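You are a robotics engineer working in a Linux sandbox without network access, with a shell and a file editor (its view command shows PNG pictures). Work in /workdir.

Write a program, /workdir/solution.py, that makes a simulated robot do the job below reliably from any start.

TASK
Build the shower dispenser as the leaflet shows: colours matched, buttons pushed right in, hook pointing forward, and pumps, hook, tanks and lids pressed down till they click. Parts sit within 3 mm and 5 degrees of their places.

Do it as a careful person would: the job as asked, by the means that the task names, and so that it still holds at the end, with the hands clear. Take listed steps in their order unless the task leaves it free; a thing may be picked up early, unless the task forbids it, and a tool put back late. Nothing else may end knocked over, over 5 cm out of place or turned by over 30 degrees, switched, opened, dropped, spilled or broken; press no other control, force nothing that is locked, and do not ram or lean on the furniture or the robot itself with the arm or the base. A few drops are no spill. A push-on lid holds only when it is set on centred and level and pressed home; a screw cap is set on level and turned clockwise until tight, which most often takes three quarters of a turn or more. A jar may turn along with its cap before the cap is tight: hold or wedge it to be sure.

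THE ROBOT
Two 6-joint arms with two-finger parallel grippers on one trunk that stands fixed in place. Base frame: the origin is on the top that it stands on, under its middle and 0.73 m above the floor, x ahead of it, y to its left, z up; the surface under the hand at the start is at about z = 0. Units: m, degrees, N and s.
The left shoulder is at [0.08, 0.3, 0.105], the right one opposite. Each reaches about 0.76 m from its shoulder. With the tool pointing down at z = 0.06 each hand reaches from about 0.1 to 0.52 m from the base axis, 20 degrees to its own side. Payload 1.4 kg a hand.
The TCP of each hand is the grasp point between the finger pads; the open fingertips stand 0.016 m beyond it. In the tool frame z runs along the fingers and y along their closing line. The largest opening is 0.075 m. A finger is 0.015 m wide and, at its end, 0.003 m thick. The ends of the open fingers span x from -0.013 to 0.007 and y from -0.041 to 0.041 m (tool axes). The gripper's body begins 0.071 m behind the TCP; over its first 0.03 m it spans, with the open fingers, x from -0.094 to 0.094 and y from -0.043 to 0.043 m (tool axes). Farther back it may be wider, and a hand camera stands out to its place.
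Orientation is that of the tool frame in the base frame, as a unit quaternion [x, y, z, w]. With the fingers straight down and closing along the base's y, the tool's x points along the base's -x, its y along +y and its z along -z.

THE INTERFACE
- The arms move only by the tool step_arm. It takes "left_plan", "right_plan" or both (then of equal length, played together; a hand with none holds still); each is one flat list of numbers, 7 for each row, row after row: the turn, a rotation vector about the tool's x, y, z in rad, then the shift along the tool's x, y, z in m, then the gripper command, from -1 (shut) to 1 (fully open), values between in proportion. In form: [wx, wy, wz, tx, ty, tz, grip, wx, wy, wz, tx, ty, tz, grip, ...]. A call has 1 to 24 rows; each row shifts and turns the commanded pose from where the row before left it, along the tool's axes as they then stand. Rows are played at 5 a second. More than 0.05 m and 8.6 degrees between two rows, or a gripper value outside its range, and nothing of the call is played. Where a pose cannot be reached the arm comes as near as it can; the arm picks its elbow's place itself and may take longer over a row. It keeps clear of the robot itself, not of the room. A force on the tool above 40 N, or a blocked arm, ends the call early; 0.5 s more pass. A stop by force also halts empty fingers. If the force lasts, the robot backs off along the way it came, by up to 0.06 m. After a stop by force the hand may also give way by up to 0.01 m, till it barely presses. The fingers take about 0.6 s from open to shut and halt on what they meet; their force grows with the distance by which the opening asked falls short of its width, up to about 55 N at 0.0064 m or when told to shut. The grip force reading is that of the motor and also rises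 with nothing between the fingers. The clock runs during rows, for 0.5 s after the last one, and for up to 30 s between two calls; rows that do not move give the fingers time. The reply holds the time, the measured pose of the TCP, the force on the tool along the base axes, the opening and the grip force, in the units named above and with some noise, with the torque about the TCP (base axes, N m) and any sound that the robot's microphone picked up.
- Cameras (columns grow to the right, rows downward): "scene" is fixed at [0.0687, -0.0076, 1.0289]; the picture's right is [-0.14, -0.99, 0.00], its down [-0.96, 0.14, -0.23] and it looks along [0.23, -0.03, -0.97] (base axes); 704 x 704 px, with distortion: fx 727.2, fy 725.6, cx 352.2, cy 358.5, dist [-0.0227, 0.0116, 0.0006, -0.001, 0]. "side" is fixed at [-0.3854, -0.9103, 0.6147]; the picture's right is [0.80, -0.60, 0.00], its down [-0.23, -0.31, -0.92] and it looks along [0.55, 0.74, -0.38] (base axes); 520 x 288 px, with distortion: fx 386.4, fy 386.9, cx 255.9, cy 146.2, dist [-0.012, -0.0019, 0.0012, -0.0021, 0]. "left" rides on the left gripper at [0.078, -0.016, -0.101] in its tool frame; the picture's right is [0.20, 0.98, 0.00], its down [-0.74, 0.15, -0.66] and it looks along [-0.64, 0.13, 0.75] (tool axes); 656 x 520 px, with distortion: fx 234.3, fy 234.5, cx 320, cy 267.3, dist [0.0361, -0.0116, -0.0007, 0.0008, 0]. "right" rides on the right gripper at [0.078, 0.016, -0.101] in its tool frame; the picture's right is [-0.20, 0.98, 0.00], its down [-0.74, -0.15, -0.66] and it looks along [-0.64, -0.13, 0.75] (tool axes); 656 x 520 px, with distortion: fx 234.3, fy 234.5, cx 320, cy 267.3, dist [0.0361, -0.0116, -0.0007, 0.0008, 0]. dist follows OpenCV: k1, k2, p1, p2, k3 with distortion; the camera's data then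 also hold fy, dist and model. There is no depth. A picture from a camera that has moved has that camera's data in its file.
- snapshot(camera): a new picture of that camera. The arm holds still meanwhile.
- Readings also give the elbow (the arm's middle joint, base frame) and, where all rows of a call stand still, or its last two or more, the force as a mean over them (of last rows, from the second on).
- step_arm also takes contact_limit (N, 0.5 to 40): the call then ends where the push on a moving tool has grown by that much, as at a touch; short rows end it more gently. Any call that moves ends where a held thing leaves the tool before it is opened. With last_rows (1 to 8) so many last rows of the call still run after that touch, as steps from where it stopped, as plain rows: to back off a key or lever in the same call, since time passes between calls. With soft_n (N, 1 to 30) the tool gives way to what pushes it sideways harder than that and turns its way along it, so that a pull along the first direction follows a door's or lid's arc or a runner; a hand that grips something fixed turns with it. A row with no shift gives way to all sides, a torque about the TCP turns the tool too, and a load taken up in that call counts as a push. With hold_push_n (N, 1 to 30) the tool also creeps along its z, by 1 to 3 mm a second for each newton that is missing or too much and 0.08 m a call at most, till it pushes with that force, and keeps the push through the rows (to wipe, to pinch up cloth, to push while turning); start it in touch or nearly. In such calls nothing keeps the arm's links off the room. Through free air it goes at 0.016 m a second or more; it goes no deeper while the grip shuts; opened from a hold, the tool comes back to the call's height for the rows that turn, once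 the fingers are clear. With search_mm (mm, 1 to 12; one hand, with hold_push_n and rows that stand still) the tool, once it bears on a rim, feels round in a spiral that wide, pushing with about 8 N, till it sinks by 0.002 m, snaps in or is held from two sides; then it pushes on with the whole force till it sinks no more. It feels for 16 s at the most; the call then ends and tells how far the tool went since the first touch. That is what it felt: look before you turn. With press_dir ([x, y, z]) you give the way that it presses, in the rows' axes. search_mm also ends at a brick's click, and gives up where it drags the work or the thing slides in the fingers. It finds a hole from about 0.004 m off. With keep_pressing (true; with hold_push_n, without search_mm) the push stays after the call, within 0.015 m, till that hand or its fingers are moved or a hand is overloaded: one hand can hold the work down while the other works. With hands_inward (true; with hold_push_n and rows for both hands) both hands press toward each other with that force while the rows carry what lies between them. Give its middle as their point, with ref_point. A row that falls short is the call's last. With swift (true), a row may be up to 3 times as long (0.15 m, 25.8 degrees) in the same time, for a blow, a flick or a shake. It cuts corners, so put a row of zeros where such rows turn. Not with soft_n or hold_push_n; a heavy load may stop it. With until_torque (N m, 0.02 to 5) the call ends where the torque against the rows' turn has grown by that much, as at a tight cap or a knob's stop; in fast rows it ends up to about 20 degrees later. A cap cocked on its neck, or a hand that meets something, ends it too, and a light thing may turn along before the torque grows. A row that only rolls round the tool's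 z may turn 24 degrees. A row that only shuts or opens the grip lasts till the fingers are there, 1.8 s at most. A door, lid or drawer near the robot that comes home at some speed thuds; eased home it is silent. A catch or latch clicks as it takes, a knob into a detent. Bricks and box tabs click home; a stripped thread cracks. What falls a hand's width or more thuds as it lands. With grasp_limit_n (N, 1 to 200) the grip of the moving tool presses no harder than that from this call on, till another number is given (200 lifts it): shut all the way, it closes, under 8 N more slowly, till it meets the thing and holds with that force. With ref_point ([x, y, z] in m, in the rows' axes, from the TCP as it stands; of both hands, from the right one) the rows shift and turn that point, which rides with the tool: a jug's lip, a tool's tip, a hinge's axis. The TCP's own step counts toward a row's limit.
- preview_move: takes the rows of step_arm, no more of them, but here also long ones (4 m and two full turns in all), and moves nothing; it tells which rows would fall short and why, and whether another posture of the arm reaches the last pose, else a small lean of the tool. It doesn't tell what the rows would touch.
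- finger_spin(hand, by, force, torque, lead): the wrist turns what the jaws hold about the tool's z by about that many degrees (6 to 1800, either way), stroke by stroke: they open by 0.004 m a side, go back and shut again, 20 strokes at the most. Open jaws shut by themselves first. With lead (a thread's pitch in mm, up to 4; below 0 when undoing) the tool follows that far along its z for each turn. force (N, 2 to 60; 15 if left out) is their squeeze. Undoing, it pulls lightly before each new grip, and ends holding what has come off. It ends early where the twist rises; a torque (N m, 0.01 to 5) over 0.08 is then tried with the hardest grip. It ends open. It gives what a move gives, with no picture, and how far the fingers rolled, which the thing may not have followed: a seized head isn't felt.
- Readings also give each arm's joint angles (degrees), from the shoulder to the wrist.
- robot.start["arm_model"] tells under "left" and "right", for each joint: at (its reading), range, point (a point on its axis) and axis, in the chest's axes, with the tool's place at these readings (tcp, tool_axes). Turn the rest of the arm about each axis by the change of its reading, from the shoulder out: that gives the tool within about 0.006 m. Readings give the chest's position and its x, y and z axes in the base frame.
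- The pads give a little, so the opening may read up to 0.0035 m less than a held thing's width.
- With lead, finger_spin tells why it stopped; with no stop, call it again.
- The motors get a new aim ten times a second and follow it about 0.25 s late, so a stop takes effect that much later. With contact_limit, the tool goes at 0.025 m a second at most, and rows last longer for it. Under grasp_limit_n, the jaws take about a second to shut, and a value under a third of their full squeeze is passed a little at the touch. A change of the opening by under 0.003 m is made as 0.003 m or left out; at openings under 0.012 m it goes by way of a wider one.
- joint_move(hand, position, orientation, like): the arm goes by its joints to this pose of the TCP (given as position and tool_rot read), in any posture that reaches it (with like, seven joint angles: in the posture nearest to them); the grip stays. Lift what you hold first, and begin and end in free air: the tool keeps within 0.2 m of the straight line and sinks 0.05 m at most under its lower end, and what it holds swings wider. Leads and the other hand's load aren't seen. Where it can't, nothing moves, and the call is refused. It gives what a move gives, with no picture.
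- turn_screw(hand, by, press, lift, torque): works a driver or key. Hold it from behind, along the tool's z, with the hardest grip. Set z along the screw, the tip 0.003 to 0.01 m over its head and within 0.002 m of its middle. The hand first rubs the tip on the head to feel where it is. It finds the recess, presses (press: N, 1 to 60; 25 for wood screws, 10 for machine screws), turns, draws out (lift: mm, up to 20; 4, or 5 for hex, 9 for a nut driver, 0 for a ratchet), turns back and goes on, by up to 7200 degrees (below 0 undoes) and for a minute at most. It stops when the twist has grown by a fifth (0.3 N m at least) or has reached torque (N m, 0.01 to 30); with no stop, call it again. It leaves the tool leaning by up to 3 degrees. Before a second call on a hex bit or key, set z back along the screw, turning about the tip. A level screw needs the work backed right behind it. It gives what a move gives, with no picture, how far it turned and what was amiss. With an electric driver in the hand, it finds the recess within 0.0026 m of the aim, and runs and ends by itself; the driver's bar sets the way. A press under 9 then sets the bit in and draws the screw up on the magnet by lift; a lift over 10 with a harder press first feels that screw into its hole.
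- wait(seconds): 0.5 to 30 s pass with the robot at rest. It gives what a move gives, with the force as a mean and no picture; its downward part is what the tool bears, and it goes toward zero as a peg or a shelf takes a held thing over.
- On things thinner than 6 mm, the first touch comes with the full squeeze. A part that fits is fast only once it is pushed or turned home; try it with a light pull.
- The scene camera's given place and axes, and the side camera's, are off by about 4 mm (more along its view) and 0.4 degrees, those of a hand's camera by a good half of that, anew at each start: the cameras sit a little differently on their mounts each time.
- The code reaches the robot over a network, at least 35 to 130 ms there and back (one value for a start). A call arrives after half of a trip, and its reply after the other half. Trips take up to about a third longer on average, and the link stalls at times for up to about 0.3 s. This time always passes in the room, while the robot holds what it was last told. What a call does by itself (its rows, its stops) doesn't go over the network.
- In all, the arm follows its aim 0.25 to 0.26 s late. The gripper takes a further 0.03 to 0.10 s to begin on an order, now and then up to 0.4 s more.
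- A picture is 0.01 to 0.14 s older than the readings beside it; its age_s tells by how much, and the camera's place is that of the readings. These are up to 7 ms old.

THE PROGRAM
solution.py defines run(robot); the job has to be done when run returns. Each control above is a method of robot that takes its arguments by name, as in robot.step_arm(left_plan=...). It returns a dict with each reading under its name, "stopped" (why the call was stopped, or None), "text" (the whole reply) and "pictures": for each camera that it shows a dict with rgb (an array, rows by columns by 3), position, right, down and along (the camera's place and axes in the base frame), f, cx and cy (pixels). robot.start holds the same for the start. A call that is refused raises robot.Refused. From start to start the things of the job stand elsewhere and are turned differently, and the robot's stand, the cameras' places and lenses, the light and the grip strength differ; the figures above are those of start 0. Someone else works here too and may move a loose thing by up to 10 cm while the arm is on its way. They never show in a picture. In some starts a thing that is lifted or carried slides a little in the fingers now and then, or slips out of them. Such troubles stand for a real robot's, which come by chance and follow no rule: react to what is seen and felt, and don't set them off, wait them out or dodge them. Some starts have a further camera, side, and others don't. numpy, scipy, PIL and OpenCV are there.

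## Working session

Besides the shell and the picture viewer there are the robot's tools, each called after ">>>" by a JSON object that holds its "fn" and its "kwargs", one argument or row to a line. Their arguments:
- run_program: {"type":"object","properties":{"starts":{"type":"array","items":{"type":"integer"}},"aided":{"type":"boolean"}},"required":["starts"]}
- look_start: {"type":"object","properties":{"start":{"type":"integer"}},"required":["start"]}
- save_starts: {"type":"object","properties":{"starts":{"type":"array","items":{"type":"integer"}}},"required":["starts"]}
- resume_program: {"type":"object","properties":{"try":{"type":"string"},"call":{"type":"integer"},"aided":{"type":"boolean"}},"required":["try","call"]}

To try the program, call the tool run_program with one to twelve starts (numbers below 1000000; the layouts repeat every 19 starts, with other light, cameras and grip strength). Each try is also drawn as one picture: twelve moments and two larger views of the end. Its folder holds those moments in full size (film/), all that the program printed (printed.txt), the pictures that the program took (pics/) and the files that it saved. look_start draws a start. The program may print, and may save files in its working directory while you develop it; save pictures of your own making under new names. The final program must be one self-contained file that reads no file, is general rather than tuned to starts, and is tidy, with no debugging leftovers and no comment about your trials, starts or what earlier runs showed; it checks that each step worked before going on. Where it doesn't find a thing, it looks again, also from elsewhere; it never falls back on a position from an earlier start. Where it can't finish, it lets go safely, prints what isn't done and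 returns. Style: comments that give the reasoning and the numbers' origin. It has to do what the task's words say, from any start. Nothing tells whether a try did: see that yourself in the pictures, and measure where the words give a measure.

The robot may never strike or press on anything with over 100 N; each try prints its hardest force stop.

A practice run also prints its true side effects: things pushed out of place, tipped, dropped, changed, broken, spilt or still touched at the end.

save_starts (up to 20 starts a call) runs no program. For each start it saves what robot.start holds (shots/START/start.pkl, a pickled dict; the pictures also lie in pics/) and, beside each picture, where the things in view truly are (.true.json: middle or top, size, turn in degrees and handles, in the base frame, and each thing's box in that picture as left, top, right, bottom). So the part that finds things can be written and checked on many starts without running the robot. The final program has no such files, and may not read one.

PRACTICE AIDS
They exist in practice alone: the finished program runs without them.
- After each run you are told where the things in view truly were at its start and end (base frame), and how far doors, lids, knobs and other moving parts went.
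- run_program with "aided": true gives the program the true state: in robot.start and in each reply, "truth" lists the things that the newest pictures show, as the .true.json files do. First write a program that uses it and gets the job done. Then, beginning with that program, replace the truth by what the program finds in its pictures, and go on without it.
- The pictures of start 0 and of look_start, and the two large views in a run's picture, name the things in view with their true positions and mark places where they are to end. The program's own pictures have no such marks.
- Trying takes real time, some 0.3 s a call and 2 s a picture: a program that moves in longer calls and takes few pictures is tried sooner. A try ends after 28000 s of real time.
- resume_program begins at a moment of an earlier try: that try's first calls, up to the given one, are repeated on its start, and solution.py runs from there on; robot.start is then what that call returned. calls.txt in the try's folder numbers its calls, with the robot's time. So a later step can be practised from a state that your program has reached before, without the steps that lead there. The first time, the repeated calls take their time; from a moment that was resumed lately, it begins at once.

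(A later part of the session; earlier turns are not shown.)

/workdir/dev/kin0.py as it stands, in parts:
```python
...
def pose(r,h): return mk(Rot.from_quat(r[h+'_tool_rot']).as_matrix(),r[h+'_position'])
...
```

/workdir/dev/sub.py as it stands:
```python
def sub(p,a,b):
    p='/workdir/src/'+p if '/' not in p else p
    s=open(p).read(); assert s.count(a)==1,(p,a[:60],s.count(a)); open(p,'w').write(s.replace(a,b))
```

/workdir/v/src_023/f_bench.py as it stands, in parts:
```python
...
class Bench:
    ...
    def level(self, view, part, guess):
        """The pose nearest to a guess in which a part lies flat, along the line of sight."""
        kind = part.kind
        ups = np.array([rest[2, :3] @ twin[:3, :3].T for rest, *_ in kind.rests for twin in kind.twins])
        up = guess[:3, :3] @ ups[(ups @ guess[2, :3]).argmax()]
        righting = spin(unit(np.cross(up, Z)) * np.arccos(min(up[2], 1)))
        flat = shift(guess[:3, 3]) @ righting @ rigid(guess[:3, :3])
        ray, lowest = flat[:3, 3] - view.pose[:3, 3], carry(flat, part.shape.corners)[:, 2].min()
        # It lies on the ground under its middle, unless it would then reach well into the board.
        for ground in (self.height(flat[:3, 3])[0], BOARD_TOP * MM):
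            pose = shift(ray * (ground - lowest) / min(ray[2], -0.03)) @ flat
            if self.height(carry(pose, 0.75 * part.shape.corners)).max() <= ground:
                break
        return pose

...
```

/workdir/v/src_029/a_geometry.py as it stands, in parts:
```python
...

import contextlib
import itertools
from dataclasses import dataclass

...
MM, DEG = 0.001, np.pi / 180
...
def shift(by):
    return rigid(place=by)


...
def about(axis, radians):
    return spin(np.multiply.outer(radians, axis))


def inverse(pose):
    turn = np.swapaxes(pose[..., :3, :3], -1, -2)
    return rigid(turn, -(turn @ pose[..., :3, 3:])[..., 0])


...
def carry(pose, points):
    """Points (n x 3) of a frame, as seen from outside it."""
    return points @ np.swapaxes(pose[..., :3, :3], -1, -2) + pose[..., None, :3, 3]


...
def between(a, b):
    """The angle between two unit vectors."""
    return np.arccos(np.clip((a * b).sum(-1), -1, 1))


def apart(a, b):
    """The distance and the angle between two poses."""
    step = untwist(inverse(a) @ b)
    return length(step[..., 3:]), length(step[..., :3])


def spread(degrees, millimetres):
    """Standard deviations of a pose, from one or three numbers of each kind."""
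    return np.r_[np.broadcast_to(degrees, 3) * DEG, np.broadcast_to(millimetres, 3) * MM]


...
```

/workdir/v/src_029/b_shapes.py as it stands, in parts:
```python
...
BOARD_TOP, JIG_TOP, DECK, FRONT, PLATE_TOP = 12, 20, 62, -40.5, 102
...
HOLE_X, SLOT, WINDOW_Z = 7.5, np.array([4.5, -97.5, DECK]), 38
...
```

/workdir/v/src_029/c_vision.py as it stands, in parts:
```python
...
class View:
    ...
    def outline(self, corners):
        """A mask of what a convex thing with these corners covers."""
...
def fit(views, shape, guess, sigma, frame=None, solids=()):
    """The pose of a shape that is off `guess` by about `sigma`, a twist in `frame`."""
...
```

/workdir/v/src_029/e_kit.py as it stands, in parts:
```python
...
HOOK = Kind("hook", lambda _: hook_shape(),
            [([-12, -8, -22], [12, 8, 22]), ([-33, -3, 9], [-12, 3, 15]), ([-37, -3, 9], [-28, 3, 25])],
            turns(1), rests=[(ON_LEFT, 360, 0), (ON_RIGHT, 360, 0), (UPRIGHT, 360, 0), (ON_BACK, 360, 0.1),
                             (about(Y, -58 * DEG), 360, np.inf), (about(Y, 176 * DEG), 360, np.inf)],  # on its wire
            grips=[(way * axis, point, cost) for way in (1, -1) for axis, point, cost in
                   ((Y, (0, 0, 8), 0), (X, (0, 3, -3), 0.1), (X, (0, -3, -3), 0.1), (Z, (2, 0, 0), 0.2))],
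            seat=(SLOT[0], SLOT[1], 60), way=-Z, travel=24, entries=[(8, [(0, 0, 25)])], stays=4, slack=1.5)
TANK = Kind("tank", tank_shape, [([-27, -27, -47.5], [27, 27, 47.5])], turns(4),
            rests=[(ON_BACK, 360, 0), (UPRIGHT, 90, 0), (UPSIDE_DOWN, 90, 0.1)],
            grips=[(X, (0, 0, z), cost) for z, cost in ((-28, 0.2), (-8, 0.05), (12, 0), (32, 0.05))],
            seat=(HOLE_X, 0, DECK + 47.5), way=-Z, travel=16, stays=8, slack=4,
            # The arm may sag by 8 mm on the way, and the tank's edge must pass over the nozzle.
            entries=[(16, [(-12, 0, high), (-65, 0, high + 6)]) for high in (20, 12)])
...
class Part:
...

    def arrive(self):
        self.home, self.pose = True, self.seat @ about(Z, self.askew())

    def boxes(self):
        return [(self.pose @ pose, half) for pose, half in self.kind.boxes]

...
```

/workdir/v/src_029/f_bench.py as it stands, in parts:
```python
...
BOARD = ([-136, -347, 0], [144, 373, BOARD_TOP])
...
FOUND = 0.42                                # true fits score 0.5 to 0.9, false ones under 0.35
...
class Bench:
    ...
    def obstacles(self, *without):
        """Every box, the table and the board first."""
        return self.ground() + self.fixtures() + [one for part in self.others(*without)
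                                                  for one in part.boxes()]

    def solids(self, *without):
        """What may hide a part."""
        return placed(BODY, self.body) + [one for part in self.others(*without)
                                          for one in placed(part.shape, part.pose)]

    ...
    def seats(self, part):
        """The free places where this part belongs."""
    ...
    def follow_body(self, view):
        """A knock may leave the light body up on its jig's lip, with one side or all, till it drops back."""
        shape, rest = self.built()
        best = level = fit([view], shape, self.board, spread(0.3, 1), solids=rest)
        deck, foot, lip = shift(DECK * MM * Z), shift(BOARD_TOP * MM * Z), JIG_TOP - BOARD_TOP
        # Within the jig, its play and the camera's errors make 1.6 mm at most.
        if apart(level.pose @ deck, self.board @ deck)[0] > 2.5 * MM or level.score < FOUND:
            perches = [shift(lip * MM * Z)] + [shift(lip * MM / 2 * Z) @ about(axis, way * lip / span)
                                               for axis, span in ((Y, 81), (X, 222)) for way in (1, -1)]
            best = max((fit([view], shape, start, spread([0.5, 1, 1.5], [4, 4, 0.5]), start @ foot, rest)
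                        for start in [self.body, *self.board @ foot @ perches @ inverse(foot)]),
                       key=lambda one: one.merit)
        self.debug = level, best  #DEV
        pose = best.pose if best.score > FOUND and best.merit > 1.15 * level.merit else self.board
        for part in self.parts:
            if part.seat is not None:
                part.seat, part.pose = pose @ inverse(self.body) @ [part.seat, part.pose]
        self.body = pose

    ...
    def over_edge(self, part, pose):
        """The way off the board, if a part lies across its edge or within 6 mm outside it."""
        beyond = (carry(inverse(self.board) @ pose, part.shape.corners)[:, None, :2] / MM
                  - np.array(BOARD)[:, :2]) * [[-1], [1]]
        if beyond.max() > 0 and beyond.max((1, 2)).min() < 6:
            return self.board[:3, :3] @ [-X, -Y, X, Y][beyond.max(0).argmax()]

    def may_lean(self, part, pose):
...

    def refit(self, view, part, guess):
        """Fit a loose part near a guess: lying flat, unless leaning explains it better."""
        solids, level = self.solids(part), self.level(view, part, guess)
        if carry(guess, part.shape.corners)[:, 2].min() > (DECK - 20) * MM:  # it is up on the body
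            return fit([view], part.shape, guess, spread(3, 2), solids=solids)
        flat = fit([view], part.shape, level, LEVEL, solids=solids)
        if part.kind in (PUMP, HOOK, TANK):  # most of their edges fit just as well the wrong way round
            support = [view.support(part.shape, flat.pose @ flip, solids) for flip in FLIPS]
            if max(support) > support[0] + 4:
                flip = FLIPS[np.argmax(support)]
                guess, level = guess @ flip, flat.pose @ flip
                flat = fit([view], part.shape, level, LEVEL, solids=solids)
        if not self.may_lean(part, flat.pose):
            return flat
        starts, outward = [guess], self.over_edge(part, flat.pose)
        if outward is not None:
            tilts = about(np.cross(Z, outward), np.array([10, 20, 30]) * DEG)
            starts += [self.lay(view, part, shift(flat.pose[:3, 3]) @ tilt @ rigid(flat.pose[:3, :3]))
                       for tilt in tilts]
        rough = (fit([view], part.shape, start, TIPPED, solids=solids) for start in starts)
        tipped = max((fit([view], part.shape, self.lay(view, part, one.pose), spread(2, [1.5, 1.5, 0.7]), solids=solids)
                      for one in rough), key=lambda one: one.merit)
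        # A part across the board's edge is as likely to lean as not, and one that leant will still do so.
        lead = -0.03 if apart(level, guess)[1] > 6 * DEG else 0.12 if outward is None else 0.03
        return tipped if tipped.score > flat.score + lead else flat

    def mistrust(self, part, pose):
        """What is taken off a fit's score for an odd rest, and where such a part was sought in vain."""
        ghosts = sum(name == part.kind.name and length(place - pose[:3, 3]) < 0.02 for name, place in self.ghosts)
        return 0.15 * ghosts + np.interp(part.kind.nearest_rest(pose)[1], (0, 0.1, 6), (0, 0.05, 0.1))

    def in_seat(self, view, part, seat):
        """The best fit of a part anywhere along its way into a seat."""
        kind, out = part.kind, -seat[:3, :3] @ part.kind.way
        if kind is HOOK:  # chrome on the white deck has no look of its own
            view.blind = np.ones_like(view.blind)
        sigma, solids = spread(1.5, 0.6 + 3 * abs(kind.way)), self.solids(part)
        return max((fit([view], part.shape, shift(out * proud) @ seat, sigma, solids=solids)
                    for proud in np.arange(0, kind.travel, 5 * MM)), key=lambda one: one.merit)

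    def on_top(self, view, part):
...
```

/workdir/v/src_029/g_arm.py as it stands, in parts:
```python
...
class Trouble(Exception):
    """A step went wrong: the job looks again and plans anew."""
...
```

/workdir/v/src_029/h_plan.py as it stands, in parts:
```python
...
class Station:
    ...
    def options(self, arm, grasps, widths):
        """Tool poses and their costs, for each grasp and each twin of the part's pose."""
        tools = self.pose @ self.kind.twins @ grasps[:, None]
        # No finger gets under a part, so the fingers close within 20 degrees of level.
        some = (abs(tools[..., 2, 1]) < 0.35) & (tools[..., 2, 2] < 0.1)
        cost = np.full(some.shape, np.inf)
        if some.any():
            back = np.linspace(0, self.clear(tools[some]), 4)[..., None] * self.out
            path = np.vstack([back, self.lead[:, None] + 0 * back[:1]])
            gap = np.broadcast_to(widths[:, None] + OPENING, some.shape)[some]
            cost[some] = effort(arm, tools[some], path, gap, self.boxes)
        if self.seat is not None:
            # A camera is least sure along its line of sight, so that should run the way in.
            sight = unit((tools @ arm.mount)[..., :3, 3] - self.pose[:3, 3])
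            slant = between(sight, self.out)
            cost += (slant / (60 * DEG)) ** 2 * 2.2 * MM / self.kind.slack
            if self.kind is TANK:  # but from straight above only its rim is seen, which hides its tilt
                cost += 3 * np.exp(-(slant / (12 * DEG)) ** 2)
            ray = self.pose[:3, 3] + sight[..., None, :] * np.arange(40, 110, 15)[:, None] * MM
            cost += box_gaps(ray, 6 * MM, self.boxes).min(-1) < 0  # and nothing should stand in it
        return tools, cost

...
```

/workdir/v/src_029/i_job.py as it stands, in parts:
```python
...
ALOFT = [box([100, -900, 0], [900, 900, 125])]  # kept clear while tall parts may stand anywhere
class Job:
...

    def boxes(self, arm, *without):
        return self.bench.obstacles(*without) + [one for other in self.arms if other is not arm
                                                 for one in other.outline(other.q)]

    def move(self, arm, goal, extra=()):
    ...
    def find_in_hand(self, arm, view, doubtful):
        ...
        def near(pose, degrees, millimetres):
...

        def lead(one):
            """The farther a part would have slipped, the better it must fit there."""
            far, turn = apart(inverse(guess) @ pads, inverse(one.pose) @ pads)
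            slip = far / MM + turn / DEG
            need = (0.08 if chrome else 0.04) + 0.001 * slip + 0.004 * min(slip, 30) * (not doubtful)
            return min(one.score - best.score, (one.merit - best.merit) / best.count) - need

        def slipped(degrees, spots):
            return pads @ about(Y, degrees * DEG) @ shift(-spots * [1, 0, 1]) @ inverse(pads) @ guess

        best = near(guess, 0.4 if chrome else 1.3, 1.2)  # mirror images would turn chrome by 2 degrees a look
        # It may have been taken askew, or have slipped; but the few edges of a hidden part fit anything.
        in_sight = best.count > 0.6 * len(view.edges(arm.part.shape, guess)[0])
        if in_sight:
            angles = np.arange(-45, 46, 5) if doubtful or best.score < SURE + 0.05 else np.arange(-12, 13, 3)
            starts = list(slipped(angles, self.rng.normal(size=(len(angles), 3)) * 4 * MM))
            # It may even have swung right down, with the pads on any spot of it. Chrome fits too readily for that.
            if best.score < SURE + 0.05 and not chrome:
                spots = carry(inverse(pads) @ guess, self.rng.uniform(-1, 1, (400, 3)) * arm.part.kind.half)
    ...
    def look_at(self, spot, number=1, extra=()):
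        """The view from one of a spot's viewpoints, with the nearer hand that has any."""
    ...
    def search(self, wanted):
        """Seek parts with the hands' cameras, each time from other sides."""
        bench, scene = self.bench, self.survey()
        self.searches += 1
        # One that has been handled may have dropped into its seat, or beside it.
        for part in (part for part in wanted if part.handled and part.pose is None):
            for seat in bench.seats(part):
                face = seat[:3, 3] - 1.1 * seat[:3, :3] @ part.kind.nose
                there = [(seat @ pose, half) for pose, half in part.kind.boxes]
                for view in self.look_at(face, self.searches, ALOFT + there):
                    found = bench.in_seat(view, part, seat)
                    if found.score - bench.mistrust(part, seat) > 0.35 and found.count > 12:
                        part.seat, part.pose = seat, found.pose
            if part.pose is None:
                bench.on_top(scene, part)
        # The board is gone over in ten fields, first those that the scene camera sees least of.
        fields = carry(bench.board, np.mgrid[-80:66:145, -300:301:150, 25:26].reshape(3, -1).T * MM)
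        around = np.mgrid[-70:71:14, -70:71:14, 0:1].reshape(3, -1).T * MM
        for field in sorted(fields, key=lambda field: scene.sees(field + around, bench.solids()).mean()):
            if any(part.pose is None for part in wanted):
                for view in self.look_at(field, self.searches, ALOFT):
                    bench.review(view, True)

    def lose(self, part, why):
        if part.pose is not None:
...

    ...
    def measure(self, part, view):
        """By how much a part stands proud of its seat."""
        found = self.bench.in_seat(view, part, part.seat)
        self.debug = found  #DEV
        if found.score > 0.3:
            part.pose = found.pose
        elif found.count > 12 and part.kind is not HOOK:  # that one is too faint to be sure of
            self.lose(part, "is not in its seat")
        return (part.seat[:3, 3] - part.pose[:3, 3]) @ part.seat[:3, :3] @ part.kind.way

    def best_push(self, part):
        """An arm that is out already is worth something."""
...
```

```bash
cd /workdir/dev; cat hands.py | cut -c1-260; head -30 mkhands.py | cut -c1-260
```

```text
"""hands.py KIND [step] : in-hand tracking, as it was and after a made-up slide"""
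from load import *
from multiprocessing import Pool
KINDS={k.name:k for k in STEPS}
class A(Arm):
    def __init__(s): pass
    def tool(s): return s.t
def setup(e,kind):
    job=Job.__new__(Job); job.bench=b=Bench(); b.body=e['body']; job.rng=np.random.default_rng(1); free=list(b.parts)
    def get(k,c):
        p=[p for p in free if p.kind.name==k and p.colour==c][0]; free.remove(p); return p
    for k,c,P in e['others']: get(k,c).pose=P
    a=A(); a.t=e['tool']; a.mount=e['mount']; a.gap=e['gap']; a.grasp=e['grasp']; a.part=get(kind,e['colour']); a.unseen=0
    v=View(dict(e['pic'],rgb=cv2.imdecode(e['pic']['rgb'],1)),a.t@a.mount); return job,a,v
def err(e,a):
    P=a.t@inverse(a.grasp); x=carry(P,np.array([[-0.0125,0,0.0015]])*(a.part.kind is HOOK))[0]
    return length(x-e['true'][0])/MM, abs(np.arccos(P[2,2])/DEG-e['true'][1])*(a.part.kind is not BUTTON)
def one(x):
    kind,e,seed=x; job,a,v=setup(e,kind); rng=np.random.default_rng(seed); t=time.process_time()
    job.find_in_hand(a,v,False); g=a.grasp; r0=(*err(e,a),job.debug.score,job.debug.count)
    down=inverse(a.t)[:3,:3]@-Z; s=np.r_[0,rng.uniform(-12,12)*DEG,0,(unit(down*[1,0,1]+0.4*rng.normal(size=3)*[1,0,1]))*rng.uniform(3,9)*MM]
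    if os.environ.get('BIG'): s[1]*=2.5; s[3:]=unit(s[3:])*rng.uniform(0.5,1.2)*a.part.kind.half.min()
    a.grasp=g@shift(PAD*Z)@twist(s)@shift(-PAD*Z); job.find_in_hand(a,v,False)
    P,Q=inverse(g),inverse(a.grasp); n=a.part.kind.nose[None]
    return e['id'],r0,(length(carry(P,n)-carry(Q,n))[0]/MM,apart(P,Q)[1]/DEG,job.debug.score),time.process_time()-t
if __name__=='__main__':
    cv2.setNumThreads(1); kind=sys.argv[1]; E=pickle.load(open(f'hands_{kind}.pkl','rb'))[::int(sys.argv[2]) if len(sys.argv)>2 else 1]
    with Pool(2) as P: res=P.map(one,[(kind,e,i) for i,e in enumerate(E)])
    a=np.array([r[1] for r in res]); b=np.array([r[2] for r in res]); pc=lambda x,q:np.round(np.percentile(x,q),2)
    print(kind,len(res),'err',pc(a[:,0],[50,90]),'tilt',pc(a[:,1],[50,90]),'score',pc(a[:,2],[2,10,50]),'count',pc(a[:,3],[10,50]),'cpu %.1f'%np.mean([r[3] for r in res]))
    print(' off:',' '.join('%s(%.0f,%.0f,%.2f)'%(r[0][1:],*r[1][:3]) for r in res if r[1][0]>4.5 or r[1][1]>6)[:520])
    ok=(b[:,0]<2)&(b[:,1]<4); print(' slides found %.2f; scores of the missed'%ok.mean(),pc(b[~ok,2],[10,50,90]) if (~ok).any() else '')
    pickle.dump(res,open('/tmp/res_hands.pkl','wb'))
"""collect in-hand looks: hands_KIND.pkl"""
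from load import *
exec(tracing())
load.save_state=lambda *a:None
out={k.name:[] for k in STEPS}; rng=np.random.default_rng(0)
for d in sorted(glob.glob('../runs/02[0-9]_*')+glob.glob('../runs/019_*')):
    fs=glob.glob(d+'/st/look_*.pkl')
    if not fs or d.endswith('022_start75'): continue
    R=rec.Replay(d); _tr[:]=[open('/dev/null','w'),R]
    for n in sorted(int(f.split('_')[-1][:-4]) for f in fs):
        if n+1>=len(R.L): continue
        R.n=n; job=load_state(R,f'{d}/st/look_{n}.pkl'); arm=job.looker; p=arm.part
        if p is None or (p.kind is not HOOK and rng.random()>0.17): continue
        pic=R.L[n+1][2]['pictures'][arm.hand]; T=R.L[n+1][2]['truth']; v=View(dict(pic,rgb=cv2.imdecode(pic['rgb'],1)),arm.mount); job.register(arm,v)
        B=np.array([t for t in R.start['truth'] if t['name']=='dispenser body'][0]['centre'])*[1,1,0]
        nm={'pump':'pump unit','hook':'flannel hook'}.get(p.kind.name); x=(arm.tool()@inverse(arm.grasp))[:3,3]
        c=[(carry(job.bench.body,(np.array(t['centre'])-B)[None])[0],t['tilt']) for t in T if t['name']==nm or (p.colour and t['name'].startswith(p.colour) and t['name'].endswith(p.kind.name))]
        if not c: continue
        pic=dict(pic,rgb=cv2.imencode('.jpg',cv2.imdecode(pic['rgb'],1),[cv2.IMWRITE_JPEG_QUALITY,97,cv2.IMWRITE_JPEG_SAMPLING_FACTOR,cv2.IMWRITE_JPEG_SAMPLING_FACTOR_444])[1])
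        out[p.kind.name].append(dict(id='%s:%d'%(d.split('/')[-1].replace('_start','.'),n+1),pic=pic,tool=arm.tool(),mount=arm.mount,gap=arm.gap,grasp=arm.grasp,colour=p.colour,body=job.bench.body,
             others=[(q.kind.name,q.colour,q.pose) for q in job.bench.others()],true=min(c,key=lambda a:length(a[0]-x))))
for k,v in out.items(): pickle.dump(v,open(f'hands_{k}.pkl','wb')); print(k,len(v))
```

```bash
cd /workdir/dev; sed -i "s/b.body=e\['body'\];/b.body=b.board=e['body'];/" hands.py; echo old; python3 hands.py hook 2; python3 - <<'EOF'
from sub import sub
sub('i_job.py','need = (0.08 if chrome else 0.04)','need = (0.13 if chrome else 0.04)')
sub('i_job.py','best = near(guess, 0.4 if chrome else 1.3, 1.2)  # mirror images would turn chrome by 2 degrees a look','best = near(guess, 0.15 if chrome else 1.3, 1.2)  # mirror images would turn chrome by 2 degrees a look')
EOF
echo new; python3 hands.py hook 2; BIG=1 python3 hands.py hook 2
```

```text
old
hook 91 err [1.53 4.35] tilt [0.7  4.13] score [0.34 0.47 0.57] count [57. 65.] cpu 1.4
 off: 20.31:352(10,0,0.40) 20.31:358(8,1,0.55) 21.57:331(3,7,0.72) 22.80:392(6,3,0.55) 22.80:410(5,4,0.52) 22.80:420(9,19,0.46) 22.80:445(40,48,0.67) 22.80:452(30,57,0.28) 22.80:460(30,57,0.36) 22.80:471(30,57,0.29)
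 slides found 0.25; scores of the missed [0.38 0.53 0.69]
new
hook 91 err [1.53 5.24] tilt [0.64 3.57] score [0.29 0.44 0.56] count [57. 65.] cpu 1.4
 off: 20.31:352(10,0,0.41) 20.31:358(8,1,0.55) 21.60:424(5,2,0.42) 22.80:361(6,4,0.35) 22.80:392(6,3,0.55) 22.80:410(5,4,0.52) 22.80:420(9,19,0.46) 22.80:445(31,57,0.22) 22.80:452(30,57,0.28) 22.80:460(30,57,0.37) 22.80:471(30,57,0.29)
 slides found 0.16; scores of the missed [0.37 0.53 0.68]
hook 91 err [1.53 5.24] tilt [0.64 3.57] score [0.29 0.44 0.56] count [57. 65.] cpu 1.4
 off: 20.31:352(10,0,0.41) 20.31:358(8,1,0.55) 21.60:424(5,2,0.42) 22.80:361(6,4,0.35) 22.80:392(6,3,0.55) 22.80:410(5,4,0.52) 22.80:420(9,19,0.46) 22.80:445(31,57,0.22) 22.80:452(30,57,0.28) 22.80:460(30,57,0.37) 22.80:471(30,57,0.29)
 slides found 0.12; scores of the missed [0.32 0.47 0.65]
```

```bash
cd /workdir/dev; python3 - <<'EOF'
from sub import sub
# body on the lip
sub('f_bench.py','''        # Within the jig, its play and the camera's errors make 1.6 mm at most.
        if apart(level.pose @ deck, self.board @ deck)[0] > 2.5 * MM or level.score < FOUND:''','''        # Within the jig, its play and the camera's errors make 1.6 mm at most.
        if apart(level.pose @ deck, self.board @ deck)[0] > 1.9 * MM or level.score < FOUND:''')
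sub('f_bench.py','best.merit > 1.15 * level.merit','best.merit > 1.04 * level.merit')
# lost parts
sub('f_bench.py','''    def solids(self, *without):
        """What may hide a part."""''','''    def suspected(self):
        """The boxes that lost parts would fill if they had ended in their seats after all."""
        return [(seat @ pose, half) for part in self.parts if part.handled and part.pose is None and not part.held
                for seat in self.seats(part) for pose, half in part.kind.boxes]

    def solids(self, *without):
        """What may hide a part."""''')
sub('i_job.py','''    def boxes(self, arm, *without):
        return self.bench.obstacles(*without) + [one for other in self.arms if other is not arm
                                                 for one in other.outline(other.q)]
''','''    def boxes(self, arm):
        """All that an arm keeps clear of on its way."""
        others = [one for other in self.arms if other is not arm for one in other.outline(other.q)]
        return self.bench.obstacles() + self.bench.suspected() + others
''')
sub('i_job.py','''                there = [(seat @ pose, half) for pose, half in part.kind.boxes]
                for view in self.look_at(face, self.searches, ALOFT + there):
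                    found = bench.in_seat(view, part, seat)
                    if found.score - bench.mistrust(part, seat) > 0.35 and found.count > 12:
                        part.seat, part.pose = seat, found.pose
''','''                for view in self.look_at(face, self.searches, ALOFT):
                    found = bench.in_seat(view, part, seat)
                    if found.score - bench.mistrust(part, seat) > 0.35 and found.count > 12:
                        part.seen_in(seat, found.pose)
''')
sub('i_job.py','''        if found.score > 0.3:
            part.pose = found.pose
        elif found.count > 12 and part.kind is not HOOK:  # that one is too faint to be sure of
            self.lose(part, "is not in its seat")
''','''        if found.score > 0.3:
            part.seen_in(part.seat, found.pose)
        elif found.count > 12 and part.kind is not HOOK:  # that one is too faint to be sure of
            self.lose(part, "is not in its seat")
        if part.seat is None:
            raise Trouble(f"the {part.name} has toppled in its seat")
''')
sub('e_kit.py','''    def arrive(self):
''','''    def seen_in(self, seat, pose):
        """If it has toppled there, it counts as loose, and is taken anew."""
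        self.pose, self.seat = pose, seat if between(seat[:3, 2], pose[:3, 2]) < 20 * DEG else None

    def arrive(self):
''')
sub('e_kit.py','''seat=(SLOT[0], SLOT[1], 60), way=-Z, travel=24, entries=[(8, [(0, 0, 25)])], stays=4, slack=1.5)
''','''seat=(SLOT[0], SLOT[1], 60), way=-Z, travel=24, stays=4, slack=1.5,
            entries=[(depth, [(0, 0, 25)]) for depth in (14, 8)])
# Let go on its slot's rim, the hook falls forward between the rims till its wire is on the deck.
TOPPLED = shift(np.array([-7, 0, 14.4]) * MM) @ about(Y, -40 * DEG)
''')
sub('f_bench.py','''        """The best fit of a part anywhere along its way into a seat."""
        kind, out = part.kind, -seat[:3, :3] @ part.kind.way
        if kind is HOOK:  # chrome on the white deck has no look of its own
            view.blind = np.ones_like(view.blind)
        sigma, solids = spread(1.5, 0.6 + 3 * abs(kind.way)), self.solids(part)
        return max((fit([view], part.shape, shift(out * proud) @ seat, sigma, solids=solids)
                    for proud in np.arange(0, kind.travel, 5 * MM)), key=lambda one: one.merit)
''','''        """The best fit of a part anywhere along its way into a seat, or toppled in it."""
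        kind, solids = part.kind, self.solids(part)
        fits = [self.on_body(view, part, seat @ shift(-kind.way * proud), spread(1.5, 0.6 + 3 * abs(kind.way)))
                for proud in np.arange(0, kind.travel, 5 * MM)]
        if kind is HOOK:
            fits += [one for one in [self.on_body(view, part, seat @ TOPPLED, spread(1.5, 1))] if one.score > 0.38]
        return max(fits, key=lambda one: one.merit)
''')
sub('f_bench.py','''        kind, solids = part.kind, self.solids(part)
        fits = [self.on_body''','''        kind = part.kind
        fits = [self.on_body''')
sub('f_bench.py','''    def refit(self, view, part, guess):
        """Fit a loose part near a guess: lying flat, unless leaning explains it better."""
        solids, level = self.solids(part), self.level(view, part, guess)
        if carry(guess, part.shape.corners)[:, 2].min() > (DECK - 20) * MM:  # it is up on the body
            return fit([view], part.shape, guess, spread(3, 2), solids=solids)
''','''    def on_body(self, view, part, guess, sigma):
        """Fit a part on the white body, where chrome has no look of its own."""
        view = copy.copy(view)
        view.blind = np.maximum(view.blind, part.shape.chrome)
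        return fit([view], part.shape, guess, sigma, solids=self.solids(part))

    def refit(self, view, part, guess):
        """Fit a loose part near a guess: lying flat, unless leaning explains it better."""
        if carry(guess, part.shape.corners)[:, 2].min() > (DECK - 20) * MM:
            return self.on_body(view, part, guess, spread(3, 2))
        solids, level = self.solids(part), self.level(view, part, guess)
''')
sub('a_geometry.py','import contextlib\n','import contextlib\nimport copy\n')
sub('f_bench.py','''        """The way off the board, if a part lies across its edge or within 6 mm outside it."""
        beyond = (carry(inverse(self.board) @ pose, part.shape.corners)[:, None, :2] / MM
                  - np.array(BOARD)[:, :2]) * [[-1], [1]]
        if beyond.max() > 0 and beyond.max((1, 2)).min() < 6:
            return self.board[:3, :3] @ [-X, -Y, X, Y][beyond.max(0).argmax()]
''','''        """The way off the board, if a part may have tipped over its edge: for that its
        middle must be outside and a corner inside, give or take 7 mm."""
        points = carry(inverse(self.board) @ pose, np.vstack([np.zeros(3), part.shape.corners]))
        beyond = (points[:, None, :2] / MM - np.array(BOARD)[:, :2]) * [[-1], [1]]
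        if beyond[0].max() > -7 and beyond.max((1, 2)).min() < 7:
            return self.board[:3, :3] @ [-X, -Y, X, Y][beyond[0].argmax()]
''')
sub('h_plan.py','''            if self.kind is TANK:  # but from straight above only its rim is seen, which hides its tilt''','''            if self.kind in (TANK, HOOK):  # but seen from straight above, a tall part hides its tilt''')
EOF
grep -n "self.boxes(" ../src/i_job.py; python3 build.py x5.py; time python3 scenes.py > /tmp/sc_new.txt; diff /tmp/sc_old.txt /tmp/sc_new.txt | cut -c1-200
```

```text
30:        boxes, load = self.boxes(arm) + list(extra), arm.load()
55:        q = q[arm.gaps(q, FULL_GAP, self.boxes(arm) + list(extra)).min(-1) > 0.03]
2490 lines
1,2c1,2
< 016_start35 ['pump missing', 'pump missing', 'blue button missing', 'pink lid off 10 ([np.float64(0.64), np.float64(0.64)])']
< 018_start35 ['pump missing', 'pump missing', 'blue button missing', 'pink lid off 10 ([np.float64(0.65), np.float64(0.65)])']
---
> 016_start35 ['pump missing', 'pump missing', 'blue button missing']
> 018_start35 ['pump missing', 'pump missing', 'blue button missing']
4c4
< 019_start35 ['pump missing', 'pump missing', 'blue button missing', 'pink lid off 11 ([np.float64(0.67), np.float64(0.67)])']
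---
> 019_start35 ['pump missing', 'pump missing', 'blue button missing']
7c7
< 020_start35 ['pump missing', 'pump missing', 'blue button missing', 'pink lid off 10 ([np.float64(0.66), np.float64(0.66)])']
---
> 020_start35 ['pump missing', 'pump missing', 'blue button missing']
14d13
< 023_start81 ['blue button off 12 ([np.float64(0.59), np.float64(0.54), np.float64(0.66)])']
17c16
< 58 scenes; score percentiles [0.46 0.56 0.71 0.79]
---
> 58 scenes; score percentiles [0.46 0.56 0.7  0.79]
real	6m19.013s
user	11m34.442s
sys	0m1.178s
```

```bash
cd /workdir; ls; ls runs | tail -5; wc -l src/*.py solution.py; head -5 dev/build.py; cat dev/x5.py
```

```text
dev
pics
runs
shots
solution.py
src
start0
v
029_start1119
029_start1120
029_start1121
029_start1122
029_start1123
   183 src/a_geometry.py
   206 src/b_shapes.py
   272 src/c_vision.py
   103 src/d_space.py
   133 src/e_kit.py
   337 src/f_bench.py
   245 src/g_arm.py
   264 src/h_plan.py
   653 src/i_job.py
  2490 solution.py
  4886 total
import glob,sys
src=''.join(open(f).read() for f in sorted(glob.glob('/workdir/src/*.py')))
if len(sys.argv)>1: src+='\n\nimport sys; sys.path.insert(0,"/workdir/dev")\n'+open('/workdir/dev/trace.py').read()+'\n'+open('/workdir/dev/'+sys.argv[1]).read()
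else: src=''.join(l for l in src.splitlines(True) if '#DEV' not in l)
open('/workdir/solution.py','w').write(src); print(len(src.splitlines()),'lines')
class Cap(BaseException): pass
def _cap(s,*a):
    if s.robot.time>2900: raise Cap()
wrap(Job,'attempt',before=_cap)
def run(robot):
    R=Rec(robot); _tr[:]=[open('trace.txt','w'),R]; job=_job[0]=Job(R); t0=time.time()
    T('START',time.strftime('%H:%M:%S'))
    try: job.work(); T('DONE')
    except BaseException: T(traceback.format_exc()); print('failed',traceback.format_exc().splitlines()[-1])
    try: job.finish(); job.picture('scene')
    except BaseException: T(traceback.format_exc())
    T('END real %.0f cpu %.0f'%(time.time()-t0,time.process_time()))
```

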